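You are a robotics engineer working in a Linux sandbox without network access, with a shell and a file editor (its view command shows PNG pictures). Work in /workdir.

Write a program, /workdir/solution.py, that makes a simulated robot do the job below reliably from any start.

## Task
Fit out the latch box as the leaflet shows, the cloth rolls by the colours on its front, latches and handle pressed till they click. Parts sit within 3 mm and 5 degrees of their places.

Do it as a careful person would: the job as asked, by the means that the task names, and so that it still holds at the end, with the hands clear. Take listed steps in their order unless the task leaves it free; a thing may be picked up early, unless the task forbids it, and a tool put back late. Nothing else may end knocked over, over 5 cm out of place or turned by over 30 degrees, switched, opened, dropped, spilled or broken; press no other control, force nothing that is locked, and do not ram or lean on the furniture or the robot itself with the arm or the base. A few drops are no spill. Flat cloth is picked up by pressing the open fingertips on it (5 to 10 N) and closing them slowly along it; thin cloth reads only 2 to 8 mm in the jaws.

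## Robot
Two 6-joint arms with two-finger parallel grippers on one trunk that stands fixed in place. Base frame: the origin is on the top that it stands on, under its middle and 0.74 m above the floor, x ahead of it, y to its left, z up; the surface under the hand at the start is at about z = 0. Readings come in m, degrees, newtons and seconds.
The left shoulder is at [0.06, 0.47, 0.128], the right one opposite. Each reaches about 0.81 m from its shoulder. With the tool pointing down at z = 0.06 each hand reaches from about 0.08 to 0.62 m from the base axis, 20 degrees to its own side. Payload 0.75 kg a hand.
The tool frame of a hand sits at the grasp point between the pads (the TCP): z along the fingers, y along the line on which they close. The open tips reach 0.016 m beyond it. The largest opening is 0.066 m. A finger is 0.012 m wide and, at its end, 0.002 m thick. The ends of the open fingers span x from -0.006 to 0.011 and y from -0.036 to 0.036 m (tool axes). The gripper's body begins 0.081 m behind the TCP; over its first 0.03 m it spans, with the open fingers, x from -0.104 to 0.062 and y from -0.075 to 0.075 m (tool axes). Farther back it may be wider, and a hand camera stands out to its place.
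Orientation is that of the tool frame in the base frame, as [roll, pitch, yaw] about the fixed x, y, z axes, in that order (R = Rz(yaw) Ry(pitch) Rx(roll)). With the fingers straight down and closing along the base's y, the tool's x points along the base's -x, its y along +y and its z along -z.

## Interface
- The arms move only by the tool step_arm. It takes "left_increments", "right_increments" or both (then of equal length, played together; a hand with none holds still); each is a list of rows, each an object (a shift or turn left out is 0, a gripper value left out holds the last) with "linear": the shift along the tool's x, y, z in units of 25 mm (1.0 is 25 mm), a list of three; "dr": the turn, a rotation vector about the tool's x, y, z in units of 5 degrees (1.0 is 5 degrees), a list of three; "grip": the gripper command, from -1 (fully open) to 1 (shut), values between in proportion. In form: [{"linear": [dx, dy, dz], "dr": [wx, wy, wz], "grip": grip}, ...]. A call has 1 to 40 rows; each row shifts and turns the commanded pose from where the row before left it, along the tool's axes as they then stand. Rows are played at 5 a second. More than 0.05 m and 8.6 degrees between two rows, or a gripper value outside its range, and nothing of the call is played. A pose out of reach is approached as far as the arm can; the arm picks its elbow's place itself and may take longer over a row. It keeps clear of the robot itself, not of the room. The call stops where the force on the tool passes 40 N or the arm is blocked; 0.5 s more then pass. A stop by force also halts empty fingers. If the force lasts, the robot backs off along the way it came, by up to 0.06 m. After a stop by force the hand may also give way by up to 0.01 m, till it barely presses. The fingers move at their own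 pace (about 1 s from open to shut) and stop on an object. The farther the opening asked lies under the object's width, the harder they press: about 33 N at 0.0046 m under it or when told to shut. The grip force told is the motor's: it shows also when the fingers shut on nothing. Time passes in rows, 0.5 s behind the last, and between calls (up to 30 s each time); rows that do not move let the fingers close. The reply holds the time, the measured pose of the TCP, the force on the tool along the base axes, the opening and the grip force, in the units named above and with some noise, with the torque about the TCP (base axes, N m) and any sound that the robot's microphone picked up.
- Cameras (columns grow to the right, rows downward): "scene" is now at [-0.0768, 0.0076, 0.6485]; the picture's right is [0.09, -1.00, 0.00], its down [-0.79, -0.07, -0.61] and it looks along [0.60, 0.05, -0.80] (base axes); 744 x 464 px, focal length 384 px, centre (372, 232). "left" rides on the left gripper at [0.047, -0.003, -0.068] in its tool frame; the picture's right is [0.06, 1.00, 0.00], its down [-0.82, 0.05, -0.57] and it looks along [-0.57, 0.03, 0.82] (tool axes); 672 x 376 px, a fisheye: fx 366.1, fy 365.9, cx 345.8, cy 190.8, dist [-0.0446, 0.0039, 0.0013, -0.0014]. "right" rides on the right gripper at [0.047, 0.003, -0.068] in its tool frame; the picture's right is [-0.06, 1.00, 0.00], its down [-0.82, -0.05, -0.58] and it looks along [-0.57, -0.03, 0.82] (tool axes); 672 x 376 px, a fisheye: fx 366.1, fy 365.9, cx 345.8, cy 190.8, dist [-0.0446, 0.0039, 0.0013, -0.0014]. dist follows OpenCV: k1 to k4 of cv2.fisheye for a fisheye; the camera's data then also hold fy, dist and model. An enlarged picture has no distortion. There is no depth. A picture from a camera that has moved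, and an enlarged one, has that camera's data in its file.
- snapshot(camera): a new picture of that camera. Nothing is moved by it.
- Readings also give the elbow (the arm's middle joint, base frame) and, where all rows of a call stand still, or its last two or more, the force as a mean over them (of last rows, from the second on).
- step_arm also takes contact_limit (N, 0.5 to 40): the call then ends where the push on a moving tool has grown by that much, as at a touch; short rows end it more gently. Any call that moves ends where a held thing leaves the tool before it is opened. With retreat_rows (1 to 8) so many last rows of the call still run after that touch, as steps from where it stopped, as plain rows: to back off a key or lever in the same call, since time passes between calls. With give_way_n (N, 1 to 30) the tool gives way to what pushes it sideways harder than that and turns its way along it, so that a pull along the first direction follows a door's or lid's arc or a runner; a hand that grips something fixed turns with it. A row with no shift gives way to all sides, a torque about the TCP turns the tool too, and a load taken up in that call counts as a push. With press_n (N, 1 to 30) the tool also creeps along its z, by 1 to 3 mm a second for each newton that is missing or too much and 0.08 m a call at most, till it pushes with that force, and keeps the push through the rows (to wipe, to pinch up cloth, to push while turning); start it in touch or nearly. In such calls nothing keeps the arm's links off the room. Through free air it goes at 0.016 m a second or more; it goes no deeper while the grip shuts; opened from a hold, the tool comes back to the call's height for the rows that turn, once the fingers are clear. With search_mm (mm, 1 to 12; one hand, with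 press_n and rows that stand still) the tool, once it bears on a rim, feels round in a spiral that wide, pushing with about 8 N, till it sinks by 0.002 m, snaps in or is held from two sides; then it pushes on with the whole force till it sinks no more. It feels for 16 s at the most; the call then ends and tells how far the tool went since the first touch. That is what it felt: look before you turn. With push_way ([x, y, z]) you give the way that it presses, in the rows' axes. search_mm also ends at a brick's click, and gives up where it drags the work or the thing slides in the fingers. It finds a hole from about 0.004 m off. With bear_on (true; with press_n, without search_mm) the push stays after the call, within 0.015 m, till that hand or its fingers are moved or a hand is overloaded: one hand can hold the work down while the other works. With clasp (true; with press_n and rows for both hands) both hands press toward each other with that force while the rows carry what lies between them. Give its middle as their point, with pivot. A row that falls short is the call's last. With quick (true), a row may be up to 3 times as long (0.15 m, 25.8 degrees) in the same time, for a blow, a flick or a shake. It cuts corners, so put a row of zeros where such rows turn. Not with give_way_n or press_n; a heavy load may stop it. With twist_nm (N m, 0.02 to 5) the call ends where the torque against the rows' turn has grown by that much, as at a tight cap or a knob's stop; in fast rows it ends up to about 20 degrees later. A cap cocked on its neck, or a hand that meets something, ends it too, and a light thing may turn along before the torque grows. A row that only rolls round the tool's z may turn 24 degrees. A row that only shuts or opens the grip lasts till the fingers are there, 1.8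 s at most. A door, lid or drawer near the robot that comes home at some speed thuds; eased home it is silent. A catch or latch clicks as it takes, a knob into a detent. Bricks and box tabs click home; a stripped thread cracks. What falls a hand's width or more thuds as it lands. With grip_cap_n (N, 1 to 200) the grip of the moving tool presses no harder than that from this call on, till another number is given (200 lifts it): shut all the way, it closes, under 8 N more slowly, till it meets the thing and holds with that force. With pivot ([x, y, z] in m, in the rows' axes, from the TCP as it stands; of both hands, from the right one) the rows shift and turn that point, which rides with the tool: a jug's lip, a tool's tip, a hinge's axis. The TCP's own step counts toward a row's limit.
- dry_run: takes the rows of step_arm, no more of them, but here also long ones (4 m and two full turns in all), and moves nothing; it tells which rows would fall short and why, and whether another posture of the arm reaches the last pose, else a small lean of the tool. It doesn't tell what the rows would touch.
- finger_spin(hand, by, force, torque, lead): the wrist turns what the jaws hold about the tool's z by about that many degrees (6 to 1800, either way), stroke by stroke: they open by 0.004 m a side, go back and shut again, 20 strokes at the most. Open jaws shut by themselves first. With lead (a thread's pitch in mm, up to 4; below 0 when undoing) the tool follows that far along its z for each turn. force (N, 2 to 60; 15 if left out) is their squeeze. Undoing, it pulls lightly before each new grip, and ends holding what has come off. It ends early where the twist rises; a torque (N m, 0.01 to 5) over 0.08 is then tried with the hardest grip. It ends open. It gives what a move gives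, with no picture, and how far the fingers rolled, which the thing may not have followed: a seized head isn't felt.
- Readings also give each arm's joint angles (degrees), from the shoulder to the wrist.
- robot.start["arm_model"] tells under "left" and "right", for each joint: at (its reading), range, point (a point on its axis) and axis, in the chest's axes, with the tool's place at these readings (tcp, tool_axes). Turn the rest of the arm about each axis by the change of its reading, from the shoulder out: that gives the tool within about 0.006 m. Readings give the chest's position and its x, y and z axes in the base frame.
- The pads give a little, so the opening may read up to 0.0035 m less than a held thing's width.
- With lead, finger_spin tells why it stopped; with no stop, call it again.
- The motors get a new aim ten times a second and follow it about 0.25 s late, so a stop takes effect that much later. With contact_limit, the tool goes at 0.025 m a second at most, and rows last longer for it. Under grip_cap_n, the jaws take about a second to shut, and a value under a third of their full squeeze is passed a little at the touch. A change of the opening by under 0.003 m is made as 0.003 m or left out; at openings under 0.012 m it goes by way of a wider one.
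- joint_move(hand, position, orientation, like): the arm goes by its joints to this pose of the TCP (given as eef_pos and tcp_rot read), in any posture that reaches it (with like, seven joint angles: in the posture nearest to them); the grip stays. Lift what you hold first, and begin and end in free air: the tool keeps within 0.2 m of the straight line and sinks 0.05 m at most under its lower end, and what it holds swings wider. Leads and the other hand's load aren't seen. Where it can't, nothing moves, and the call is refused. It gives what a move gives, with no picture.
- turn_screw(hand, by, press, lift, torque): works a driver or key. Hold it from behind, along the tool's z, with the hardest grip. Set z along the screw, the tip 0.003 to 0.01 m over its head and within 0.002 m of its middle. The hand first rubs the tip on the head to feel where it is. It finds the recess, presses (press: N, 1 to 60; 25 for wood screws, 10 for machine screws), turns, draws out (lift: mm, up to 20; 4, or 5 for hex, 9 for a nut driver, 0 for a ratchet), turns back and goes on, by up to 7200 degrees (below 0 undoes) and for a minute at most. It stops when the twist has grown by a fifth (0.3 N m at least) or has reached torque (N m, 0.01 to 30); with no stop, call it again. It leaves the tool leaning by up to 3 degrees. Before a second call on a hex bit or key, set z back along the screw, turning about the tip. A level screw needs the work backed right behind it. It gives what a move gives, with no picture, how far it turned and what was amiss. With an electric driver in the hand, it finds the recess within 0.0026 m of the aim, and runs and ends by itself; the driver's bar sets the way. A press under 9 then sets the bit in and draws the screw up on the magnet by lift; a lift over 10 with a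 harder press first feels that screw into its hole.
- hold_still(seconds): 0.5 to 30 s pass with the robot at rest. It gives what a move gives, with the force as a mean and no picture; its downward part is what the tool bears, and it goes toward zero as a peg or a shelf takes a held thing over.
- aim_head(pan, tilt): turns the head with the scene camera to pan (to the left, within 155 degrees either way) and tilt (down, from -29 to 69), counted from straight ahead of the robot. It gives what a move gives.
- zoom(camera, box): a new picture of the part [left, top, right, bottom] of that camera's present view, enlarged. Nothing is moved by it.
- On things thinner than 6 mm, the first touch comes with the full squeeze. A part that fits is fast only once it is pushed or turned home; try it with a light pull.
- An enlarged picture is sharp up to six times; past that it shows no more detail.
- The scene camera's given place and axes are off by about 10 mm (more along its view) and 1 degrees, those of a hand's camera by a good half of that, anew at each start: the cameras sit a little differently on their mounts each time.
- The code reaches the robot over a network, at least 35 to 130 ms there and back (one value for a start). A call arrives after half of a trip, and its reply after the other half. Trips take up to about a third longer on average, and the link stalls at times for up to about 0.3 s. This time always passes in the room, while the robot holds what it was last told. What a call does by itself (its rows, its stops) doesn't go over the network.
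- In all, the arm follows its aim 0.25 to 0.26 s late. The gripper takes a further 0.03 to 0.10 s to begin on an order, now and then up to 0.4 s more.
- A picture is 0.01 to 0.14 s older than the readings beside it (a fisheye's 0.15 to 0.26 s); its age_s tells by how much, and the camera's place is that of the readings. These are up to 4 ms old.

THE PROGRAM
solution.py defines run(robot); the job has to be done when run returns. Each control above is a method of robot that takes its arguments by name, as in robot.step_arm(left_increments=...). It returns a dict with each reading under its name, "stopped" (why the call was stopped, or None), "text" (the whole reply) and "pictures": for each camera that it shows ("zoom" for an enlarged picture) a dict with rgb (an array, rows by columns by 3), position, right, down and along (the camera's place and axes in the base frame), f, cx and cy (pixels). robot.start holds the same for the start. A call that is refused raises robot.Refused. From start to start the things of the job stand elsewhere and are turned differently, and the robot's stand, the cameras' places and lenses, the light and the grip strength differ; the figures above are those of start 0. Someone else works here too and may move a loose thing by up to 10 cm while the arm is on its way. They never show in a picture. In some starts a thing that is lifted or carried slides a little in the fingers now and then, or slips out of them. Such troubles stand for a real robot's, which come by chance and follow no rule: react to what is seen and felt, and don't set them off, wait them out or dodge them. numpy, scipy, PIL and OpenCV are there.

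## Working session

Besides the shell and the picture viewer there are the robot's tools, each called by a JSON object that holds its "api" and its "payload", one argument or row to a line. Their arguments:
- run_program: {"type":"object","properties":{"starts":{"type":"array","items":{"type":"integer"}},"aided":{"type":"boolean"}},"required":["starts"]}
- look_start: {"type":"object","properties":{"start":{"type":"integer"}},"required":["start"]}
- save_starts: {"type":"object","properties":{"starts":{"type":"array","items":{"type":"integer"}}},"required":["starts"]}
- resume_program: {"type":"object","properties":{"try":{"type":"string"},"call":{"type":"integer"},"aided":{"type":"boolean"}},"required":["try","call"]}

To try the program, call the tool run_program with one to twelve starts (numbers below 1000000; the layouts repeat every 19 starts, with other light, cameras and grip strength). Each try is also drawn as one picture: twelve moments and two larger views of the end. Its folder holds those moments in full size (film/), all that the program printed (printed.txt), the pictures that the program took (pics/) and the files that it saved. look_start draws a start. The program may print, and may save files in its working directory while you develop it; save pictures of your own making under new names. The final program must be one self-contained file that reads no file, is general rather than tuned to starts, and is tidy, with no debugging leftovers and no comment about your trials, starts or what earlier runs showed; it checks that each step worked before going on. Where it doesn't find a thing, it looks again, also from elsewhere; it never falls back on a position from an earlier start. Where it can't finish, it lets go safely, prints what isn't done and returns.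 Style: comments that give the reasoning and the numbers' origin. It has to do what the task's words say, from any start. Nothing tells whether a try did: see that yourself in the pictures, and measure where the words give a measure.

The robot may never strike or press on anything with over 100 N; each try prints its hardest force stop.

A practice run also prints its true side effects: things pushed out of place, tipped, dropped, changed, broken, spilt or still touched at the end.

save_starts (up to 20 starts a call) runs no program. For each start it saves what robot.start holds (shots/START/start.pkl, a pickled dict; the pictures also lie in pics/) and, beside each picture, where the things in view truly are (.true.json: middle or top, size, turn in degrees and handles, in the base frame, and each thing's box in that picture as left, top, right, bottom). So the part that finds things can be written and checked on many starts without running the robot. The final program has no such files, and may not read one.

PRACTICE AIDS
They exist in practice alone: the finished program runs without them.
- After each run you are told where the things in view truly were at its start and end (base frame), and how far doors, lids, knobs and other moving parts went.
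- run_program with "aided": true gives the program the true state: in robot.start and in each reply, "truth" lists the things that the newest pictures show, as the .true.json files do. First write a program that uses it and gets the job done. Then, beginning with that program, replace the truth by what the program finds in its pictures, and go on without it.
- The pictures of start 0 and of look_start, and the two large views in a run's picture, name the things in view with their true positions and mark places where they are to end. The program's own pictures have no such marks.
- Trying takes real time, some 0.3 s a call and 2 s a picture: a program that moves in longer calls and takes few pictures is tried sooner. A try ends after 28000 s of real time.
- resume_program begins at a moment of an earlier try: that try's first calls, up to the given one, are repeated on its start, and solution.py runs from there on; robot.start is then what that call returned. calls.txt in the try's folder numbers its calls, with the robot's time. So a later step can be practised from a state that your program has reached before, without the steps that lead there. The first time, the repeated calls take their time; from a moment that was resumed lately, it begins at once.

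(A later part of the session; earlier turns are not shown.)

```bash
cd /workdir; ls; ls src dev tools; wc -l src/*; cat solution.py; cat dev/wrap.py
```

```text
dev
pics
runs
shots
solution.py
src
start0
tools
dev:
__pycache__
ba.pkl
ba.py
ba2.py
base.py
fba.py
kin.py
kit.py
loc.pkl
loc2.pkl
loc2.py
mounts.pkl
off.py
vis.py
wrap.py

src:
1_geometry.py
2_kit.py
3_vision.py
4_arm.py
5_eyes.py
6_plan.py
7_job.py

tools:
acc.py
ed.py
lg.sh
mos.py
stats.py
   252 src/1_geometry.py
   238 src/2_kit.py
   295 src/3_vision.py
   405 src/4_arm.py
   367 src/5_eyes.py
   159 src/6_plan.py
   360 src/7_job.py
  2076 total
import sys; sys.path.insert(0,'/workdir/dev')
from wrap import *
def run(robot): full(robot)
"""development wrapper: logs and overlays"""
import os,sys,time,pickle,traceback,warnings; warnings.simplefilter("ignore")
os.environ['OPENBLAS_NUM_THREADS']='1'
import numpy as np, cv2, glob, types
cv2.setNumThreads(1)
np.set_printoptions(precision=2,suppress=True,linewidth=200)
def load():
    src=''.join(open(f).read() for f in sorted(glob.glob('/workdir/src/[0-9]_*.py')))
    m=types.ModuleType('sol'); sys.modules['sol']=m; m.__src__=src
    fn='/tmp/sol_%d.py'%os.getpid(); open(fn,'w').write(src)
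    exec(compile(src,fn,'exec'),m.__dict__); return m
S=load(); LOG=None; N=[0]; STATE={'clock':0,'save':True,'truth':None}
def log(*a):
    global LOG
    if LOG is None: LOG=open('log.txt','w')
    print('%6.1f %5.1f'%(STATE['clock'],time.process_time()),*a,file=LOG,flush=True)
def pp(P):
    if P is None: return 'None'
    e=S.Rotation.from_matrix(P[:3,:3]).as_euler('xyz',degrees=True)
    return '(%.1f %.1f %.1f | %.1f %.1f %.1f)'%(*P[:3,3],*e)
def tw(x): return '[%.2f %.2f %.2f | %.2f %.2f %.2f]'%(*x[:3],*np.degrees(x[3:]))
def overlay(fit,k=1.5):
    ims=[]
    for v in fit.views:
        im=cv2.resize(np.clip(v.image[...,::-1],0,255).astype(np.uint8),None,fx=k,fy=k,interpolation=cv2.INTER_CUBIC)
        for view,body,P,D,w in fit.marks:
            if view is not v: continue
            c=(0,0,255) if isinstance(body,S.Part) else (0,255,0) if body.doubt is None else (255,80,0)
            for u in (v.project(S.carry(body.pose,P))+.5)*k-.5: cv2.circle(im,(int(round(u[0]*4)),int(round(u[1]*4))),4,c,-1,cv2.LINE_AA,2)
        ims.append(im)
    w=max(i.shape[1] for i in ims)
    return np.vstack([np.pad(i,((0,0),(0,w-i.shape[1]),(0,0))) for i in ims])
def name(b):
    for k in (S.LONG,S.SHORT,S.ROLL,S.LID,S.LATCH,S.HANDLE):
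        if b.shape is k.shape: return k.name.split()[-1 if k is S.ROLL else 0]
    return b.kind.name if isinstance(b,S.Part) else 'board' if b.shape is S.BOARD else 'box' if b.shape is S.BOX else 'hand' if len(b.shape.planes) else 'cam' if not len(b.shape.edges) else 'fing'
def things(r):
    T=r.get('truth')
    return T.get('things') if isinstance(T,dict) else T
def truth(sc,views,p):
    T=getattr(views[-1],'truth',None) or getattr(views[0],'truth',None)
    if not T: return ''
    for t in T:
        if 'latch box' in t.get('name',''): STATE['boxtrue']=np.array(t['centre'])*1000
    key=p.kind.name.split()[-1] if p.kind in (S.ROLL,S.LID,S.HANDLE) else p.kind.name
    T=[t for t in T if key in t.get('name','') and 'box' not in t['name'] and 'centre' in t]
    if not T: return ''
    if 'origin' not in STATE: return ''
    mid=S.carry(p.pose,p.shape.corners.reshape(-1,3).max(0)*[0,0,.5])+STATE['origin']
    t=min(T,key=lambda t:np.linalg.norm(np.array(t['centre'])*1000-mid))
    return 'ERR %s'%(mid-np.array(t['centre'])*1000).round(1)
def patch():
    c0=S.Link.call
    def call(self,control,**a):
        r=c0(self,control,**a); STATE['truth']=things(r); return r
    S.Link.call=call
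    p0=S.Planner.plan
    def plan(self,part,target):
        t=time.process_time(); T=p0(self,part,target)
        log('=====',part.kind.name,pp(part.pose),'->',pp(target),'%.1fs'%(time.process_time()-t),T.hold and (T.hold.arm.name,'cost %.1f'%T.cost,'via',pp(T.target),'tilt %.0f %.0f'%(S.tilt(T.source@T.hold.pose),S.tilt(T.target@T.hold.pose)),'bend %.0f %.0f'%tuple(np.degrees(T.hold.arm.angles_for(P@T.hold.pose)[2]) for P in (T.source,T.target))))
        return T
    S.Planner.plan=plan
    def pr(*a): log('PRINT',*a); dump('setback%04d'%STATE['clock'],STATE['job']); print('%.0f'%STATE['clock'],str(a[0])[:90])
    S.print=pr
    f0=S.Fit.__init__
    def report(fit,caller,before,t,tag=''):
        bodies=fit.bodies; N[0]+=1
        log(f'fit {N[0]:03d} {caller}{tag} {time.process_time()-t:.1f}s',' '.join(f'{name(b)}'+(f' {b.seen}/{b.match:.2f}' if b.seen else '')+(tw(S.twist(p,b.pose)) if b.doubt is not None else '') for b,p in zip(bodies,before) if b.doubt is not None or b.seen and (name(b)=='board' or b.match<0.6)))
        if STATE['save']: cv2.imwrite(f'f{N[0]:03d}.jpg',overlay(fit),[1,80])
    def init(self,views,bodies):
        before=[b.pose for b in bodies]; t=time.process_time(); f0(self,views,bodies)
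        caller=sys._getframe(1).f_code.co_name
        if caller=='best_fit': STATE['fits'].append(self); return
        if caller=='measure' and not STATE.get('all'): return
        if caller=='sight': log('     slid?',f'{bodies[0].seen}/{bodies[0].match:.2f}',tw(S.twist(before[0],bodies[0].pose))); return
        report(self,caller,before,t)
    S.Fit.__init__=init
    b0=S.best_fit
    def best_fit(views,bodies,*a,**k):
        STATE['fits']=[]; before=[b.pose for b in bodies]; t=time.process_time(); w=b0(views,bodies,*a,**k)
        report(STATE['fits'][w],sys._getframe(1).f_code.co_name,before,t,' W%d '%w+'/'.join('%.2f'%f.match for f in STATE['fits'])); return w
    S.best_fit=best_fit
    m0=S.Link.move
    def move(self,control,**a):
        r=m0(self,control,**a); STATE['clock']=r['clock']; STATE['n']=STATE.get('n',0)+1
        known=('clock','left_','right_','chest','head pan','truth','The joints allow','From here')
        extra=[l for l in r['text'].split('\n') if l.strip() and not l.startswith(known) and 'joints allow' not in l]
        if extra or r['stopped']: log('   <<',control,r['stopped'],extra)
        return r
    S.Link.move=move
    v0=S.View.__init__
    def vinit(self,pic):
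        v0(self,pic); self.pic=pic; self.truth=STATE['truth']
    S.View.__init__=vinit
    a0=S.Arm.drive
    r0=S.Arm.rows_to; REC=STATE.setdefault('rec',[])
    def rows_to(self,commands):
        STATE['cmds']=np.array([self.unchain(c) for c in commands]); return r0(self,commands)
    S.Arm.rows_to=rows_to
    def drive(self,path,*a,**k):
        start=self.angles; c0=self.unchain(self.command); t0=STATE['clock']; fv=self.friction.values.copy()
        try: return a0(self,path,*a,**k)
        finally:
            REC.append(dict(arm=self.name,start=start,c0=c0,path=np.array(path),cmds=STATE['cmds'],end=self.angles,load=self.load.kind.name if self.load else None,args=(a,k),t0=t0,t1=STATE['clock'],fv=fv,lev=self.levers(self.angles),by=sys._getframe(2).f_code.co_name+'/'+sys._getframe(3).f_code.co_name,F=self.link.readings[self.name+'_force'],M=self.link.readings[self.name+'_moment'],J=self.motion(self.angles)))
            pass
            rd=self.link.readings; G=self.pose_of(path[-1]); f=sys._getframe(1); names=[]
            while f and len(names)<3:
                if f.f_code.co_name!='follow': names.append(f.f_code.co_name)
                f=f.f_back
            log('  '+'/'.join(names[::-1]),f'{self.name[0]} n={len(path)} to',pp(G),'off',tw(S.twist(G,self.pose)),'F',np.array(rd[self.name+'_force']).round(),'op %.1f'%self.opening,('load '+pp(self.pose@self.grip)) if self.load else '')
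    S.Arm.drive=drive
    l0=S.Scene.look
    def look(self,arm,views,parts=()):
        r=l0(self,arm,views,parts)
        if not r or self.changed: log('     look',r,'CHANGED'*bool(self.changed))
        return r
    S.Scene.look=look
    g0=S.Scene.sight
    def sight(self,arm,views,part,doubts):
        os.makedirs('sights',exist_ok=True); dump('sights/%03d'%(N[0]+1),self,arm,views,part,doubts,dict(origin=STATE.get('origin'),by=sys._getframe(1).f_code.co_name+'/'+sys._getframe(2).f_code.co_name,clock=STATE['clock']))
        g0(self,arm,views,part,doubts)
        log('     sight',part.kind.name,pp(part.pose),'%.2f'%part.agreement,truth(self,views,part))
    S.Scene.sight=sight
    s0=S.Scene.survey
    def survey(self,views,*a,**k):
        if STATE.setdefault('surveys',0)<12: STATE['surveys']+=1; dump('survey%03d'%(N[0]+1),STATE['job'],views,*a)
        t=time.process_time(); s0(self,views,*a,**k); log('survey %.1fs'%(time.process_time()-t))
        for p in a[0]:
            log('    ',p.kind.name,p.paint,pp(p.pose),p.seen,'%.2f %.2f'%(p.match,p.sureness))
        f=types.SimpleNamespace(views=views,bodies=[p for p in self.parts if p.pose is not None]); S.Fit.sample(f); N[0]+=1
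        log('survey picture',N[0]); cv2.imwrite(f'f{N[0]:03d}.jpg',overlay(f,1),[1,88])
    S.Scene.survey=survey

def _kind(n): return next(k for k in (S.LONG,S.SHORT,S.ROLL,S.LID,S.LATCH,S.HANDLE) if k.name==n)
S.Kind.__reduce__=lambda k:(_kind,(k.name,))
S.Link.__getstate__=lambda l:dict(robot=None,clicks=0,readings={k:v for k,v in l.readings.items() if k!='pictures'})
def _vstate(v):
    d=dict(v.__dict__); d['_edge_maps']={}; d['image']=cv2.imencode('.jpg',np.clip(v.image,0,255).round().astype(np.uint8),[cv2.IMWRITE_JPEG_QUALITY,98,cv2.IMWRITE_JPEG_SAMPLING_FACTOR,cv2.IMWRITE_JPEG_SAMPLING_FACTOR_444])[1]; d.pop('pic',None); return d
def _vset(v,d): v.__dict__.update(d); v.image=(v.image if v.image.ndim==3 else cv2.imdecode(v.image,1)).astype(np.float32)
S.View.__getstate__=_vstate; S.View.__setstate__=_vset
SHARED={'BOX':S.BOX,'BOARD':S.BOARD,**{k.name:k.shape for k in (S.LONG,S.SHORT,S.ROLL,S.LID,S.LATCH,S.HANDLE)}}
class Pk(pickle.Pickler):
    def persistent_id(self,o):
        if isinstance(o,S.Shape): return next((k for k,v in SHARED.items() if v is o),None)
class Up(pickle.Unpickler):
    def persistent_load(self,k): return SHARED[k]
def dump(tag,*things): Pk(open(f'{tag}.pkl','wb')).dump(things)
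def undump(f): return Up(open(f,'rb')).load()
def full(robot,steps=None):
    patch(); j0=S.Job.__init__
    def jinit(self,robot):
        j0(self,robot); STATE['job']=self
        if steps: self.scene.steps=[self.scene.steps[k] for k in steps]
    S.Job.__init__=jinit
    T=things(robot.start)
    if T:
        t=[t for t in T if 'long' in t['name']]
        if t: STATE['origin']=np.array([241,round((t[0]['centre'][1]*1000+311)/50)*50-6,0])
    try: S.run(robot)
    except Exception: log(traceback.format_exc()); print(traceback.format_exc()[-160:])
    pickle.dump(STATE['rec'],open('rec.pkl','wb'))
```

```bash
cd /workdir; cat src/1_geometry.py src/2_kit.py
```

```text
"""Fits out the latch box: dividers, cloth rolls, lid, latches and handle.

The parts have about a millimetre of play, and the arms' readings are off by ten times that.
So everything is measured by laying edge models of the kit over the pictures: the cameras'
mounts, the arms' joint errors, each part where it stands, and each part again in the fingers
just above its place.

Lengths are in mm. A pose is a 4 x 4 matrix in the kit's frame: its origin is on the table under
the box's middle, x points away from the robot, y along the box to the left, z up.
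"""
import itertools
from contextlib import suppress
from dataclasses import dataclass, field, fields, replace

import cv2
import numpy as np
from scipy.linalg import block_diag
from scipy.spatial import ConvexHull
from scipy.spatial.transform import Rotation

DEG = np.pi / 180


class Setback(Exception):
    """A step went wrong in a way that a new look and a new try may mend."""


class Stuck(Exception):
    """The job cannot go on."""


# ------------------------------------------------------------------------------------- geometry

def frame(rotation=np.eye(3), position=(0, 0, 0)):
    pose = np.eye(4)
    pose[:3, :3], pose[:3, 3] = rotation, position
    return pose


def turn(vector):
    return cv2.Rodrigues(np.array(vector, float))[0]


def at(x=0, y=0, z=0, yaw=0, pitch=0, roll=0):
    """A pose from a position and angles in degrees about the fixed x, y and z axes."""
    return frame(turn([0, 0, yaw * DEG]) @ turn([0, pitch * DEG, 0]) @ turn([roll * DEG, 0, 0]),
                 (x, y, z))


def inverse(pose):
    return frame(pose[:3, :3].T, -pose[:3, :3].T @ pose[:3, 3])


def carry(pose, points):
    return np.asarray(points, float) @ pose[:3, :3].T + pose[:3, 3]


def unit(vectors):
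    return vectors / np.maximum(np.linalg.norm(vectors, axis=-1, keepdims=True), 1e-12)


def twist(a, b):
    """The shift and the turn (rad), in the outer frame's axes, that take pose a to pose b."""
    spin = Rotation.from_matrix(b[:3, :3] @ a[:3, :3].T).as_rotvec()
    return np.r_[b[:3, 3] - a[:3, 3], spin]


def twisted(pose, by):
    return frame(turn(by[3:]) @ pose[:3, :3], pose[:3, 3] + by[:3])


def lever(pivot, point):
    """The matrix that gives a twist about the pivot as the same motion about the point."""
    matrix = np.eye(6)
    matrix[:3, 3:] = np.cross(pivot - point, np.eye(3)).T
    return matrix


def slid(a, b, share=1.0):
    """Pose a, moved on a level floor by a share of the way to pose b."""
    return twisted(a, twist(a, b) * [1, 1, 0, 0, 0, 1] * share)


def apart(a, b):
    """The distance (mm) and the angle (degrees) between two poses."""
    by = twist(a, b)
    return np.linalg.norm(by[:3]), np.linalg.norm(by[3:]) / DEG


def doubt(shift, degrees, axes=np.eye(4)):
    """The covariance of a twist, from standard deviations along and about a pose's axes."""
    root = block_diag(axes[:3, :3] * shift, axes[:3, :3] * DEG * degrees)
    return root @ root.T


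# --------------------------------------------------------------------------------------- shapes

FACES = 22  # every solid is stored with this many planes, so that they stack in one array


def _empty(*size, kind=float):
    return field(default_factory=lambda: np.zeros((0, *size), kind))


@dataclass
class Shape:
    """Edges to find in pictures, and convex solids that hide them and must not be hit."""
    edges: np.ndarray = _empty(4, 3)       # both ends, and the normals of the two faces that meet
    smooth: np.ndarray = _empty(kind=bool)  # such an edge shows only as part of the outline
    weight: np.ndarray = _empty()
    planes: np.ndarray = _empty(FACES, 4)
    corners: np.ndarray = _empty(8, 3)     # of each solid's bounding box
    opaque: np.ndarray = _empty(kind=bool)
    skin: np.ndarray = _empty(3)           # surface points, for shapes that the robot moves

    def __add__(self, other):
        return join([self, other])

    def placed(self, pose):
        edges = self.edges @ pose[:3, :3].T
        edges[:, :2] += pose[:3, 3]
        return replace(self, edges=edges, planes=self.planes @ inverse(pose),
                       corners=carry(pose, self.corners), skin=carry(pose, self.skin))

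    def lines(self, keep=slice(None)):
        return Shape(self.edges[keep], self.smooth[keep], self.weight[keep])

    def solids(self):
        return Shape(planes=self.planes, corners=self.corners, opaque=self.opaque, skin=self.skin)

    def clear(self):
        """Clear plastic hides nothing, and its edges are faint and come in close pairs."""
        return replace(self, weight=self.weight * 0.4, opaque=self.opaque & False)

    def paired(self):
        return self + self.placed(at(yaw=180))


def join(shapes):
    shapes = [Shape(), *shapes]
    return Shape(*[np.concatenate([getattr(s, f.name) for s in shapes]) for f in fields(Shape)])


def lines(edges, smooth=False):
    """Long edges are cut into pieces of 12 mm, each either in a picture or out of it."""
    edges = np.array(edges, float)
    count = np.ceil(np.linalg.norm(edges[:, 1] - edges[:, 0], axis=1) / 12).astype(int)
    pieces = np.repeat(edges, count, 0)
    step = (pieces[:, 1] - pieces[:, 0]) / np.repeat(count, count)[:, None]
    pieces[:, 0] += step * np.concatenate([np.arange(n) for n in count])[:, None]
    pieces[:, 1] = pieces[:, 0] + step
    return Shape(pieces, np.repeat(np.broadcast_to(smooth, len(edges)), count), np.ones(len(pieces)))


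def solid(points, grain=None):
    """The convex hull of the points, with surface points `grain` apart if that is given."""
    points = np.array(points, float)
    hull = ConvexHull(points)
    planes = np.unique(hull.equations.round(5), axis=0)
    planes = np.pad(planes, ((0, FACES - len(planes)), (0, 0)), mode="edge")
    corners = np.array(list(itertools.product(*zip(points.min(0), points.max(0)))))
    skin = np.zeros((0, 3))
    if grain:
        for triangle in points[hull.simplices]:
            n = int(np.ptp(triangle, axis=0).max() * 1.5 / grain) + 1
            mix = np.array([(i, j, n - i - j) for i in range(n + 1) for j in range(n + 1 - i)])
            skin = np.r_[skin, mix @ triangle / n]
        first = np.unique(np.floor(skin / grain), axis=0, return_index=True)[1]
        skin = np.r_[points[hull.vertices], skin[first]]
    return Shape(planes=planes[None], corners=corners[None], opaque=np.ones(1, bool), skin=skin)


def cuboid(x0, x1, y0, y1, z0, z1, grain=None):
    return solid(list(itertools.product((x0, x1), (y0, y1), (z0, z1))), grain)


def prism(outline, axis, low, high, smooth=False, hole=False):
    """The edges of an outline drawn out along an axis; of a hole, those of its mouth at `high`.

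    The outline's coordinates are those of the two axes that follow `axis` in cyclic order.
    """
    a = np.array(outline, float)
    if cv2.contourArea(a.astype(np.float32), oriented=True) < 0:
        a = a[::-1]
    b = np.roll(a, -1, 0)

    def lift(flat, height):
        return np.roll(np.c_[np.full(len(flat), float(height)), flat], axis, 1)

    side, up = lift(unit((b - a)[:, ::-1] * [1, -1]), 0), lift(0 * a, 1)
    if hole:
        return lines(np.stack([lift(a, high), lift(b, high), -side, up], 1))
    return (lines(np.stack([lift(a, high), lift(b, high), side, up], 1))
            + lines(np.stack([lift(a, low), lift(b, low), side, -up], 1))
            + lines(np.stack([lift(a, low), lift(a, high), side, np.roll(side, 1, 0)], 1), smooth))


def oblong(a0, a1, b0, b1, radius=0):
    corners = np.array([(a1 - radius, b1 - radius), (a0 + radius, b1 - radius),
                        (a0 + radius, b0 + radius), (a1 - radius, b0 + radius)], float)
    if not radius:
        return corners
    angles = (np.arange(4)[:, None] * 90 + [0, 30, 60, 90]) * DEG
    return (corners[:, None] + radius * np.stack([np.cos(angles), np.sin(angles)], 2)).reshape(-1, 2)


def circle(x, y, radius, sides=32):
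    angles = np.arange(sides) * 2 * np.pi / sides
    return np.c_[x + radius * np.cos(angles), y + radius * np.sin(angles)]


def block(x0, x1, y0, y1, z0, z1, grain=None):
    return prism(oblong(x0, x1, y0, y1), 2, z0, z1) + cuboid(x0, x1, y0, y1, z0, z1, grain)


def rounded_block(x0, x1, y0, y1, z0, z1, radius, grain):
    spans = [(x0, x1), (y0, y1), (z0, z1)]
    sides = join(prism(oblong(*spans[(k + 1) % 3], *spans[(k + 2) % 3], radius), k,
                       spans[k][0] + radius, spans[k][1] - radius, smooth=True) for k in range(3))
    inset = 0.3 * radius  # the rounding takes this much off a corner
    return sides.lines(sides.smooth) + cuboid(*(np.array(spans) + [inset, -inset]).ravel(), grain)


def cylinder(x, y, radius, z0, z1, grain=None):
    body = solid([(*p, z) for p in circle(x, y, radius, 16) for z in (z0, z1)], grain)
    return prism(circle(x, y, radius), 2, z0, z1, smooth=True) + body


def lathe(profile):
    """The outline edges of a smooth body that is turned about z from (radius, height) points."""
    def ring(radius, height, steps):
        return carry(at(z=height, yaw=steps * 360 / 32), np.c_[circle(0, 0, radius), np.zeros(32)])

    normals = np.r_[[(0, -1)], unit(np.diff(profile, axis=0)[:, ::-1] * [1, -1]), [(0, 1)]]
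    rings = [np.stack([ring(*point, 0), ring(*point, 1), ring(*below, 0.5), ring(*above, 0.5)], 1)
             for point, below, above in zip(profile, normals, normals[1:])]
    sides = [np.stack([ring(*low, 0), ring(*high, 0), ring(*normal, -0.5), ring(*normal, 0.5)], 1)
             for low, high, normal in zip(profile, profile[1:], normals[1:]) if abs(normal[1]) < 0.1]
    return lines(np.concatenate(rings + sides), smooth=True)


def clearance(points, shape, enough=15.0):
    """The least distance from the points to the shape's solids, below 0 where they are inside."""
    low, high = shape.corners.min(1) - enough, shape.corners.max(1) + enough
    least = enough
    for k in np.flatnonzero((low < points.max(0)).all(1) & (high > points.min(0)).all(1)):
        near = points[((points > low[k]) & (points < high[k])).all(1)]
        if len(near):
            least = min(least, (near @ shape.planes[k, :, :3].T + shape.planes[k, :, 3]).max(1).min())
    return least


# -------------------------------------------------------------------------------------- the kit
# Its dimensions were measured by triangulation in close pictures. A part's frame has its origin
# under the part's middle and the kit's axes when the part is fitted.

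BOARD_TOP, BOX_FLOOR, DIVIDER_TOP, BOX_RIM = 10.0, 14.0, 76.0, 82.0
HALF_WIDTH, HALF_LENGTH, WALL = 52.4, 129.0, 2.6
SLOTS = (-76.5, -25.5, 25.5, 76.5)             # y of the short dividers
COLUMNS = (-102.0, -51.0, 0.0, 51.0, 102.0)    # y of the cells, and of the colours on the front
ROWS = (25.6, -25.6)                           # x of the cells
LATCH_Y, SOCKET_Y = 143.1, 45.0
LID_SEAT, LID_TAB, LID_TOP, SOCKET_TOP = 9.3, 12.7, 35.9, 49.8  # heights in the lid's frame
BLADE, PIN, ROLL_HEIGHT = 16.2, 11.5, 88.0     # a latch's blade, the handle's pins, a roll
LID_Z, LATCH_Z, HANDLE_Z = 74.0, 70.5, 113.0   # their heights when they are home


def tab(z0, z1):
    return (block(-23.5, 23.5, HALF_LENGTH, 155.6, z0, z1)
            + prism(oblong(-13.6, 13.6, 140.4, 145.8), 2, z0, z1, hole=True))


def walls(z0, z1):
    w, l = HALF_WIDTH, HALF_LENGTH
    return (prism(oblong(-w, w, -l, l), 2, z0, z1)
            + (cuboid(w - WALL, w, -l, l, z0, z1) + cuboid(-w, w, l - WALL, l, z0, z1)).paired()).clear()


def box_shape():
    w, l = HALF_WIDTH - WALL, HALF_LENGTH - WALL
    rib = [(2.1, BOX_FLOOR), (5.3, BOX_FLOOR), (5.3, 72), (4.7, 72), (2.1, 65)]
    half = tab(68.2, 81.6)
    for sign in (-1, 1):
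        outline = np.array(rib) * [sign, 1]
        half += prism(outline[:, ::-1], 1, 120.1, l) + cuboid(sign * 2.1, sign * 5.3, 120.1, l, BOX_FLOOR, 65)
        for y in SLOTS:
            half += prism(outline + [y, 0], 0, 47, w)
            half += cuboid(47, w, y + sign * 2.1, y + sign * 5.3, BOX_FLOOR, 65)
    patches = join(prism(oblong(0.982 * y - 21.4, 0.982 * y + 21.4, 43, 59.7), 0, 0, HALF_WIDTH + 0.1,
                         hole=True).placed(at(yaw=180)) for y in COLUMNS)
    strip = cuboid(-HALF_WIDTH, 0.8 - HALF_WIDTH, -127, 127, 41, 61.7)
    inner_rim = prism(oblong(-w, w, -l, l), 2, BOX_FLOOR, BOX_RIM, hole=True).clear()
    return walls(BOARD_TOP, BOX_RIM) + inner_rim + half.paired() + patches + strip


STAND_DEPTH = 16.0
SHORT_STANDS = [at(0, -205 - 45 * k, BOARD_TOP) for k in range(4)]
LONG_STAND = at(215, -305, BOARD_TOP)
LATCH_STANDS = [at(x, -400, BOARD_TOP + 1.4) for x in (-20, 60)]
HANDLE_STAND = at(125, -270, BOARD_TOP)
LID_STAND = at(174.5, 0, BOARD_TOP)


def board_shape():
    stops = block(53.8, 63, -110, 110, BOARD_TOP, 19.8) + block(-40, 40, 130, 160, BOARD_TOP, 19.8)
    ring = cylinder(0, SOCKET_Y, 10.9, 0, 12) + prism(circle(0, SOCKET_Y, 4.5), 2, 0, 12, hole=True)
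    return join([block(-75, 255, -440, 440, 0, BOARD_TOP), stops.paired(),
                 ring.paired().placed(HANDLE_STAND),
                 block(1.7, 8.8, -90, 90, 0, 15.6).paired().placed(LONG_STAND),
                 *(block(-40, 40, 1.7, 8.8, 0, 15.6).paired().placed(p) for p in SHORT_STANDS),
                 *(block(-16, 16, 2.7, 8.7, -1.4, 16).paired().placed(p) for p in LATCH_STANDS)])


BOX, BOARD = box_shape(), board_shape()
TABLE = cuboid(-600, 600, -900, 900, -50, 0)
# The leaflet stands just behind the board and leans back by 20 degrees; this wedge holds it
# wherever along the board's middle it is put.
LEAFLET = solid([(x, y, z) for y in (-330, 270) for x, z in ((260, 0), (360, 310), (500, 310), (500, 0))])


def long_divider_shape():
    outline = [(-124.4, 62), (-124.4, 4), (-120.4, 0), (120.4, 0), (124.4, 4), (124.4, 62)]
    for y in SLOTS[::-1]:
        notch = [(4.6, 62), (2.1, 57.1), (2.1, 31.8)]
        outline += [(y + a, z) for a, z in notch] + [(y - a, z) for a, z in notch[::-1]]
    return prism(outline, 0, -1.5, 1.5) + cuboid(-1.5, 1.5, -124.4, 124.4, 0, 62, grain=6)


def short_divider_shape():
    half = [(2.1, 31), (2.1, 5), (4.6, 0), (44.8, 0), (48.8, 4), (48.8, 62)]
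    outline = [(z, x) for x, z in half] + [(z, -x) for x, z in half[::-1]]
    plate = prism(outline, 1, -1.5, 1.5)
    # Both cameras see it edge-on, where only its corners tell how it lies in its own plane.
    plate.weight[plate.edges[:, 0, 1] != plate.edges[:, 1, 1]] = 5
    return plate + cuboid(-48.8, 48.8, -1.5, 1.5, 0, 62, grain=6)


def roll_shape():
    """A cylinder with a paper band round its middle and ends that are rounded off by 2.8 mm."""
    end = [(19.4, 0.1), (20.7, 0.8), (21.5, 2.4)]
    band = prism(circle(0, 0, 21.5), 2, 34, 54, smooth=True)
    band.edges[:, 3] = band.edges[:, 2]  # its rims show on the side that faces the camera
    return (lathe(end + [(radius, ROLL_HEIGHT - z) for radius, z in end[::-1]]) + band.lines(~band.smooth)
            + cylinder(0, 0, 21.1, 1, 87, grain=7).solids())


def lid_shape():
    socket = (cylinder(0, SOCKET_Y, 10.9, LID_TOP, SOCKET_TOP)
              + prism(circle(0, SOCKET_Y, 4.3), 2, 0, SOCKET_TOP, hole=True))
    half = tab(LID_SEAT, LID_TAB) + socket + block(53, 55.5, -129.2, 129.2, 0, 10.3)
    body = cuboid(-55, 55, -131, 131, 0, LID_TOP, grain=10).clear()
    tabs = cuboid(-23.5, 23.5, HALF_LENGTH, 155.6, LID_SEAT, LID_TAB, grain=8).paired()
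    return (walls(LID_SEAT, LID_TOP).lines() + half.paired() + body + tabs
            + block(-11.9, 11.9, -34.6, 34.6, LID_TOP, 48.8))


def latch_shape():
    return rounded_block(-21.9, 21.9, -8, 8, BLADE, 40, 2.2, 5) + block(-12.7, 12.7, -2, 2, 0, BLADE, 4)


def handle_shape():
    leg = cylinder(0, SOCKET_Y, 7.8, PIN, 36.1, grain=5) + cylinder(0, SOCKET_Y, 3.6, 0, PIN, grain=4)
    return rounded_block(-7.7, 7.7, -53.6, 53.6, 36.1, 48.5, 2.5, 5) + leg.paired()


WOOD, LIGHT, DARK = 5, 6, 7  # paints; 0 to 4 are the colours on the box's front


@dataclass(eq=False)
class Kind:
    name: str
    shape: Shape
    spots: list    # points that show the part's paint from any side, the first of them from all
    rests: list    # the poses in which it can lie on a level floor, upright first
    stands: list   # its poses in its stands on the board
    havens: list   # poses on the open floor in which it may be put down on its way
    grips: list    # each a frame (closing along y, hand towards z), the pads' way back, and the width
    entry: float   # how far over its place it first meets its guides
    play: float    # how far off sideways the guides still take it in
    round: bool = False
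    snaps: bool = False
    clarity: float = 1.0  # the share of its edges that pictures show, against an opaque part's

    @property
    def middle(self):
        return self.shape.corners.reshape(-1, 3).max(0) * [0, 0, 0.5]

    def twins(self):
        """The turns that leave the part looking the same."""
        if self.round:
            return [at(yaw=a) @ end for a in range(0, 360, 15) for end in (at(), at(z=ROLL_HEIGHT, pitch=180))]
        return [at(), at(yaw=180)]

    def propped(self):
        """Poses in which it may lie with one side on the floor and the other on something low."""
        poses = [at(roll=roll, pitch=pitch) @ self.rests[-1] for roll, pitch in ((30, 0), (-30, 0), (0, 25), (0, -25))]
        return [at(z=-carry(pose, self.shape.skin)[:, 2].min()) @ pose for pose in poses]

    def on_box(self, pose):
        return abs(pose[0, 3]) < HALF_WIDTH and abs(pose[1, 3]) < LATCH_Y + 10 and abs(pose[2, 2]) > 0.9

    def guide_depth(self, pose):
        """How far down its guides reach the part at this pose; 0 on the open floor."""
        if any(np.less(self.apart(pose, stand), 5).all() for stand in self.stands):
            return STAND_DEPTH
        return self.entry if self.on_box(pose) else 0

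    def rise(self, pose):
        """How far straight up it goes to be free of its guides and of the stands, with room to spare."""
        return 12 + max(self.guide_depth(pose), STAND_DEPTH)

    def apart(self, a, b):
        """The distance and the angle between two poses of the part, taken at its middle."""
        middle = at(*self.middle)
        if self.round:
            return apart(a @ middle, b @ middle)[0], np.arccos(min(abs(a[:3, 2] @ b[:3, 2]), 1)) / DEG
        return min(apart(a @ twin @ middle, b @ middle)[::-1] for twin in self.twins())[::-1]


def grid(xs, ys, zs):
    return list(itertools.product(xs, ys, zs))


def floor_at(x, y):
    if abs(x) < HALF_WIDTH and abs(y) < HALF_LENGTH:
        return BOX_FLOOR
    return BOARD_TOP if -75 < x < 255 and abs(y) < 440 else 0


def laid_out(rest, yaws):
    """Poses on the open floor in front of the box and behind it, and beside it on the left."""
    spots = grid((-145, 140), (-150, -90, -30, 30, 90), [0]) + grid((20, 140), (230, 320), [0])
    return [at(x, y, floor_at(x, y), yaw) @ rest for x, y, _ in spots for yaw in yaws]


ROLL_LYING, LATCH_LYING, HANDLE_LYING = at(-44, 0, 21.5, pitch=90), at(0, 28, 8, roll=90), at(-42, 0, 7.7, pitch=90)

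LONG = Kind("long divider", long_divider_shape(), spots=grid([0], (0, -115, -51, 51, 115), (52, 42, 58)),
            rests=[at(), at(-31, 0, 1.5, pitch=90)], stands=[LONG_STAND], havens=[],
            grips=[(at(0, 0, 50, yaw=90), 0, 3)], entry=68, play=1.2)
# A short divider is held beside the long one, with its near end in the hand camera's view.
SHORT = Kind("short divider", short_divider_shape(), spots=grid((12, -12, -42, 42), [0], (52, 42, 58)),
             rests=[at(), at(0, 31, 1.5, roll=90)], stands=SHORT_STANDS, havens=[],
             grips=[(at(-24, 0, 51), 0, 3)], entry=68, play=1.2)
ROLL = Kind("cloth roll", roll_shape(), spots=[(0, 0, 84), *((*p, 86) for p in circle(0, 0, 16, 8)), (0, 0, 72)],
            rests=[at(), ROLL_LYING], stands=[], havens=laid_out(at(), [0]),
            grips=[(at(0, 0, 80), 0, 43)], entry=68, play=2, round=True)
LID = Kind("lid", lid_shape(), spots=grid((0, -8, 8), (0, -28, 28), [48]) + grid((-18, 18), (-150, 150), [12]),
           rests=[at()], stands=[], havens=laid_out(at(), [0]),
           grips=[(at(0, 0, 47.5, yaw=90), 0, 23.8)], entry=28.5, play=0.8, clarity=0.68)
# Beside the lid, only the ends of a latch's head are free for the fingers. Where something stands
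# too near those, the latch is first moved by its faces or, lying, by its top and its tip.
LATCH = Kind("latch", latch_shape(), spots=grid((0, -17, 17), [0], (28, 21, 36)),
             rests=[at(), LATCH_LYING], stands=LATCH_STANDS, havens=laid_out(LATCH_LYING, range(0, 360, 30)),
             grips=[(at(0, 0, 28, yaw=90), 4.5, 43.8), (at(0, 0, 28), 4.5, 16),
                    *((at(0, 0, 20, roll=90) @ at(yaw=a), 1, 40) for a in (0, 180))],
             entry=BLADE, play=0.8, snaps=True)
# A handle that lies on its side can only be taken by the top and the underside of its bar.
HANDLE = Kind("handle", handle_shape(), spots=grid([0], (0, -25, 25, -48, 48), [43]) + grid([0], (-45, 45), [24]),
              rests=[at(), HANDLE_LYING], stands=[HANDLE_STAND], havens=laid_out(HANDLE_LYING, range(0, 360, 45)),
              grips=[(at(0, 0, 42.3, yaw=90), 2.7, 15.4),
                     *((at(0, 0, 42.3, yaw=-90, roll=90) @ at(yaw=a), 3, 12.4) for a in (0, 180))],
              entry=PIN, play=0.8, snaps=True)


@dataclass(eq=False)
class Place:
    name: str
    kind: Kind
    paint: int
    pose: np.ndarray  # in the box's frame
    part: "Part" = None


def leaflet_steps():
    """The places, step by step.

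    Short dividers and latches go in from the far end, as seen from their stands: the places that
    are still open then serve to pass a part from one hand to the other.
    """
    return [[Place("the long divider", LONG, LIGHT, at(z=BOX_FLOOR))],
            *([Place(f"short divider {k + 1}", SHORT, LIGHT, at(0, y, BOX_FLOOR))] for k, y in enumerate(SLOTS[::-1])),
            [Place(f"the {row} roll of column {5 - paint}", ROLL, paint, at(x, y, BOX_FLOOR))
             for paint, y in enumerate(COLUMNS) for row, x in zip(("back", "front"), ROWS)],
            [Place("the lid", LID, LIGHT, at(z=LID_Z))],
            [Place(f"the {side} latch", LATCH, DARK, at(0, y, LATCH_Z))
             for side, y in (("left", LATCH_Y), ("right", -LATCH_Y))],
            [Place("the handle", HANDLE, DARK, at(z=HANDLE_Z))]]
```

```bash
cd /workdir; cat src/3_vision.py
```

```text
# --------------------------------------------------------------------------------------- vision

@dataclass(eq=False)
class Body:
    """A shape at a pose. One with a doubt (the covariance of its twist) is moved by a fit."""
    shape: Shape
    pose: np.ndarray
    doubt: np.ndarray = None
    carrier: "Body" = None  # the body that it rides on
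    seen: int = 0           # how many of its edge points the last fit looked for,
    match: float = 0.0      # and the share of them that it found

    def placed(self):
        return self.shape.placed(self.pose)


class View:
    """One picture, with its camera's pose and lens."""

    def __init__(self, picture):
        self.image = cv2.GaussianBlur(picture["rgb"].astype(np.float32), (0, 0), 0.7)
        self.size = np.array(self.image.shape[1::-1])
        self.focal = np.array([picture["f"], picture.get("fy", picture["f"])])
        self.centre = np.array([picture["cx"], picture["cy"]]) - 0.5
        self.fisheye = picture.get("dist") if picture.get("model") == "fisheye" else None
        axes = Rotation.from_matrix(np.c_[picture["right"], picture["down"], picture["along"]])
        self.pose = frame(axes.as_matrix(), np.array(picture["position"]) * 1000)
        self.carrier = None
        self.robot = Shape()  # as it stood at the time, in the camera's axes
        self._edge_maps = {}

    def project(self, points):
        local = carry(inverse(self.pose), points)
        flat = local[..., :2] / np.maximum(local[..., 2:], 1.0)
        if self.fisheye is not None:
            radius = np.maximum(np.linalg.norm(flat, axis=-1, keepdims=True), 1e-9)
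            angle = np.arctan(radius)
            flat = flat * angle * np.polyval([*self.fisheye[::-1], 1], angle ** 2) / radius
        return self.centre + self.focal * flat

    def shows(self, pixels, margin=3):
        return ((pixels > margin) & (pixels < self.size - 1 - margin)).all(-1)

    def hidden(self, points, shape):
        """Which points lie behind the robot or one of the shape's opaque solids."""
        eye, to_camera = self.pose[:3, 3], inverse(self.pose)
        shape = shape.solids() + self.robot.placed(self.pose)
        corners, local = carry(to_camera, shape.corners), carry(to_camera, points)
        flat, boxes = local[:, :2] / local[:, 2:], corners[..., :2] / np.maximum(corners[..., 2:], 1e-3)
        covers = ((flat[:, None] > boxes.min(1)) & (flat[:, None] < boxes.max(1))).all(2)
        point, body = np.nonzero(covers & shape.opaque & (corners[..., 2].max(1) > 0))
        planes = shape.planes[body]
        # The solids shrink by 0.2 mm, so that they do not hide their own edges.
        height = planes[..., :3] @ eye + planes[..., 3] + 0.2
        slope = np.einsum("nkc,nc->nk", planes[..., :3], points[point] - eye) + 1e-9
        enter = np.where(slope < 0, -height / slope, 0).max(1)
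        leave = np.where(slope > 0, -height / slope, 1).min(1)
        return np.isin(np.arange(len(points)), point[enter < np.minimum(leave, 1)])

    def edge_points(self, shape, screen, gap=5):
        """Points `gap` pixels apart on the visible edges, their directions and their weights."""
        a, b, first, second = shape.edges.transpose(1, 0, 2)
        sight = self.pose[:3, 3] - (a + b) / 2
        first, second = (sight * first).sum(1), (sight * second).sum(1)
        keep = np.where(shape.smooth, first * second < 0, np.maximum(first, second) > 0)
        keep &= -sight @ self.pose[:3, 2] > 15
        a, b, weight = a[keep], b[keep], shape.weight[keep]
        start, end = self.project(a), self.project(b)
        length = np.linalg.norm(end - start, axis=1) * (self.shows(start) | self.shows(end))
        run = np.r_[0, np.cumsum(length)]
        marks = np.arange(gap / 2, run[-1], gap)
        k = np.searchsorted(run, marks) - 1
        points = a[k] + (b - a)[k] * ((marks - run[k]) / length[k])[:, None]
        keep = self.shows(self.project(points))
        keep[keep] = ~self.hidden(points[keep], screen)
        return points[keep], unit(b - a)[k[keep]], weight[k[keep]]

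    def across(self, points, directions):
        """The pixels of edge points, and the unit normals of the edges there."""
        pixels = self.project(points)
        along = unit(self.project(points + 0.1 * directions) - pixels)
        return pixels, along[:, ::-1] * [-1, 1]

    def motion(self, points, pivot):
        """How the points' pixels move with a twist about the pivot (n x 2 x 6)."""
        shift = np.stack([self.project(points + step) - self.project(points - step)
                          for step in 0.05 * np.eye(3)], 2) / 0.1
        return np.concatenate([shift, np.cross((points - pivot)[:, None], shift)], 2)

    def nearest_edges(self, pixels, normals, reach):
        """For each point, the offset of the likeliest edge along its normal, and a weight."""
        steps = np.arange(-reach - 1, reach + 1.01, 0.5)
        profile = 0
        for aside in (-2, 0, 2):
            spot = pixels + aside * normals[:, ::-1] * [1, -1]
            spot = (spot[:, None] + normals[:, None] * steps[:, None]).astype(np.float32)
            profile += cv2.remap(self.image, spot[..., 0], spot[..., 1], cv2.INTER_CUBIC,
                                 borderMode=cv2.BORDER_REPLICATE) / 3
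        # Contrast is taken relative to the brightness; under some 4 % a pixel it may be grain.
        contrast = np.linalg.norm(profile[:, 2:] - profile[:, :-2], axis=2)
        contrast /= profile.mean((1, 2))[:, None] + 20
        left, middle, right, steps = contrast[:, :-2], contrast[:, 1:-1], contrast[:, 2:], steps[2:-2]
        merit = middle ** 2.25 / (middle ** 2 + 0.035 ** 2) * np.exp(-0.5 * (steps / (0.6 * reach)) ** 2)
        merit *= (middle >= left) & (middle > right)
        best = np.arange(len(pixels)), merit.argmax(1)
        left, middle, right = left[best], middle[best], right[best]
        offset = steps[best[1]] + 0.25 * (left - right) / np.minimum(left - 2 * middle + right, -1e-9)
        return np.clip(offset, -reach, reach), (merit[best] > 0) * middle ** 2 / (middle ** 2 + 0.05 ** 2)

    def edge_strength(self, pixels, normals, scale):
        """How clearly an edge of that direction passes within about `scale` pixels (0 to 1)."""
        if scale not in self._edge_maps:
            small = cv2.resize(self.image, None, fx=1 / scale, fy=1 / scale, interpolation=cv2.INTER_AREA)
            dx, dy = (cv2.Sobel(np.log(small + 20), cv2.CV_32F, *d, scale=1 / 8) for d in ((1, 0), (0, 1)))
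            xx, xy, yy = (dx * dx).sum(2), (dx * dy).sum(2), (dy * dy).sum(2)
            slope, angle = np.sqrt(xx + yy) + 1e-6, 0.5 * np.arctan2(2 * xy, xx - yy)
            ridge = slope / (slope + 0.05) * (slope / cv2.dilate(slope, np.ones((3, 3)))) ** 2
            maps = [cv2.GaussianBlur(ridge * np.cos(angle - np.float32(k * np.pi / 8)) ** 8, (0, 0), 1.0)
                    for k in range(8)]
            self._edge_maps[scale] = np.pad(2 * np.array(maps), ((0, 0), (1, 1), (1, 1)))
        maps = self._edge_maps[scale]
        way = np.rint(np.arctan2(normals[:, 1], normals[:, 0]) * 8 / np.pi).astype(int) % 8
        cell = ((pixels + 0.5) / scale + 1).astype(np.int32)
        return maps[way, np.clip(cell[..., 1], 0, maps.shape[1] - 1), np.clip(cell[..., 0], 0, maps.shape[2] - 1)]

    def colours(self, points):
        """The logarithms of the colours at those of the points that are in the picture."""
        pixels = self.project(points)
        pixels = np.rint(pixels[self.shows(pixels)]).astype(int)
        return np.log(self.image[pixels[:, 1], pixels[:, 0]] + 5)


def square_root(covariance):
    values, vectors = np.linalg.eigh(covariance)
    return vectors * np.sqrt(np.maximum(values, 0))


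class Fit:
    """Moves the doubtful bodies, and the cameras on them, till their edges lie on the pictures'."""

    PIXEL = 1.5  # an edge point's error; taken large, since neighbours err together

    def __init__(self, views, bodies):
        self.views, self.bodies = views, bodies
        self.free = [body for body in bodies if body.doubt is not None]
        self.prior = [body.pose for body in self.free]
        self.roots = [square_root(body.doubt) for body in self.free]
        self.sample()
        for k in range(len(self.free)):
            # A wide search is repeated, as the edges' motion is linear only nearby.
            width = 1.0
            while self.search(k, width) > 12:
                width *= 0.4
        for reach in (5, 4, 3, 2, 2):
            self.refine(reach)

    def sample(self):
        """Chooses the edge points to look for, in their bodies' own frames."""
        shapes = [body.placed() for body in self.bodies]
        screen = join(shape.solids() for shape in shapes)
        self.marks = []
        for view, (body, shape) in itertools.product(self.views, zip(self.bodies, shapes)):
            points, directions, weight = view.edge_points(shape, screen)
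            if len(points):
                self.marks.append((view, body, carry(inverse(body.pose), points),
                                   directions @ body.pose[:3, :3], weight))

    @staticmethod
    def rides(thing, body):
        return thing is not None and (thing is body or Fit.rides(thing.carrier, body))

    def observe(self):
        """Per view and body: pixels, normals, weights, and the motion per standard deviation."""
        for view, body, points, directions, weight in self.marks:
            points = carry(body.pose, points)
            pixels, normals = view.across(points, directions @ body.pose[:3, :3].T)
            motion = np.zeros((len(points), 2, len(self.free), 6))
            for k, mover in enumerate(self.free):
                sign = self.rides(body, mover) - self.rides(view, mover)
                if sign:
                    motion[:, :, k] = sign * view.motion(points, mover.pose[:3, 3]) @ self.roots[k]
            yield view, body, pixels, normals, weight, motion

    def move(self, k, deviations):
        mover = self.free[k]
        pivot = at(*mover.pose[:3, 3])
        change = twisted(pivot, self.roots[k] @ deviations) @ inverse(pivot)
        for thing in self.bodies + self.views:
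            if self.rides(thing, mover):
                thing.pose = change @ thing.pose
        # A carried body's expected pose goes along with its carrier.
        self.prior = [change @ pose if self.rides(body.carrier, mover) else pose
                      for body, pose in zip(self.free, self.prior)]

    def search(self, k, width, tries=1200):
        """Finds one body by a random search from coarse to fine. Gives its span in pixels."""
        def span(motion):
            return np.sqrt((motion ** 2).sum() / len(motion))

        # Edges that a body still to be found would move by much are no help.
        groups = [(view, pixels, normals, weight, motion[:, :, k] * width)
                  for view, _, pixels, normals, weight, motion in self.observe()
                  if motion[:, :, k].any() and span(motion[:, :, k + 1:]) < 8]
        count = sum(len(group[1]) for group in groups)
        if count < 15:
            return 0
        groups = [(view, *(a[::count // 300 + 1] for a in arrays)) for view, *arrays in groups]
        motion = np.concatenate([group[4] for group in groups])
        if span(motion) < 3:
            return 0
        stiffness = np.einsum("nij,nik->jk", motion, motion) / len(motion)
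        total = sum(group[3].sum() for group in groups)
        random = np.random.default_rng(0)
        guesses = np.r_[np.zeros((1, 6)), random.standard_normal((2 * tries, 6))]
        for scale in [s for s in (8, 8, 4, 4, 2, 2, 2) if s <= max(2, span(motion) / 1.5)]:
            score = -0.002 * (guesses ** 2).sum(1)
            for view, pixels, normals, weight, moves in groups:
                shifted = pixels + (guesses @ moves.reshape(-1, 6).T).reshape(len(guesses), -1, 2)
                score += view.edge_strength(shifted, normals, scale) @ weight / total
            best = guesses[np.argsort(-score)[:tries // 25]]
            scatter = np.linalg.cholesky(np.linalg.inv(stiffness * 3 / scale ** 2 + 4 * np.eye(6)))
            guesses = np.r_[best, np.repeat(best, 24, 0) + random.standard_normal((24 * len(best), 6)) @ scatter.T]
        self.move(k, best[0] * width)
        self.sample()
        return span(motion)

    def refine(self, reach):
        """One round of robust least squares on the edges within `reach` pixels."""
        size = 6 * len(self.free)
        rows, offsets, weights, strengths, owners = [np.zeros((0, size))], [[]], [[]], [[]], []
        for view, body, pixels, normals, weight, motion in self.observe():
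            offset, strength = view.nearest_edges(pixels, normals, reach)
            rows.append(np.einsum("ni,nikj->nkj", normals, motion).reshape(len(pixels), size))
            offsets.append(offset)
            weights.append(weight)
            strengths.append(strength)
            owners += [self.bodies.index(body)] * len(pixels)
        rows, offsets, weights, strengths = map(np.concatenate, (rows, offsets, weights, strengths))
        gone = np.concatenate([np.linalg.lstsq(root, twist(prior, body.pose), rcond=1e-6)[0]
                               for root, prior, body in zip(self.roots, self.prior, self.free)])
        step = np.zeros(size)
        for _ in range(4):
            trust = weights * strengths / (1 + ((offsets - rows @ step) * 4 / reach) ** 2) / self.PIXEL ** 2
            covariance = np.linalg.inv(rows.T @ (rows * trust[:, None]) + np.eye(size))
            step = covariance @ (rows.T @ (trust * offsets) - gone)
        for k, (body, root) in enumerate(zip(self.free, self.roots)):
            own = slice(6 * k, 6 * k + 6)
            self.move(k, step[own])
            body.doubt = root @ covariance[own, own] @ root.T
        self.strain = ((gone + step) ** 2).sum()  # the square of the way gone, in standard deviations
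        found = (np.abs(offsets - rows @ step) < 1) & (strengths > 0.3)
        for k, body in enumerate(self.bodies):
            own = np.equal(owners, k)
            body.seen = int(own.sum())
            body.match = (weights * found)[own].sum() / max(weights[own].sum(), 1e-9)
        self.match = weights @ found / max(weights.sum(), 1e-9)


def best_fit(views, bodies, body, doubts, enough=0.7):
    """Fits with ever wider doubts of one body, as a fit that starts too sure may stick at wrong edges.

    A wider doubt wins only if it explains the pictures better; a true fit finds about 0.8 of the
    edges. Gives the winner's number.
    """
    def state():
        return [dict(vars(thing)) for thing in views + bodies]

    def restore(saved):
        for thing, values in zip(views + bodies, saved):
            vars(thing).update(values)

    start, winner, best, best_match = state(), None, None, -1
    for number, wide in enumerate(doubts):
        restore(start)
        body.doubt = wide
        match = Fit(views, bodies).match
        if match > best_match + 0.015:
            winner, best, best_match = number, state(), match
        elif best_match > enough:
            break
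    restore(best)
    return winner


def outline_score(view, shape, offsets, scale, points=120):
    """How well the shape's edges, shifted by each of the offsets, lie on edges of the picture."""
    spots, directions, weight = view.edge_points(shape, shape, gap=2 * scale)
    if len(spots) < 8:
        return np.zeros(len(offsets))
    some = slice(None, None, len(spots) // points + 1)
    normals = view.across(spots[some], directions[some])[1]
    strength = view.edge_strength(view.project(spots[some] + offsets[:, None]), normals, scale)
    return strength @ weight[some] / weight[some].sum()
```

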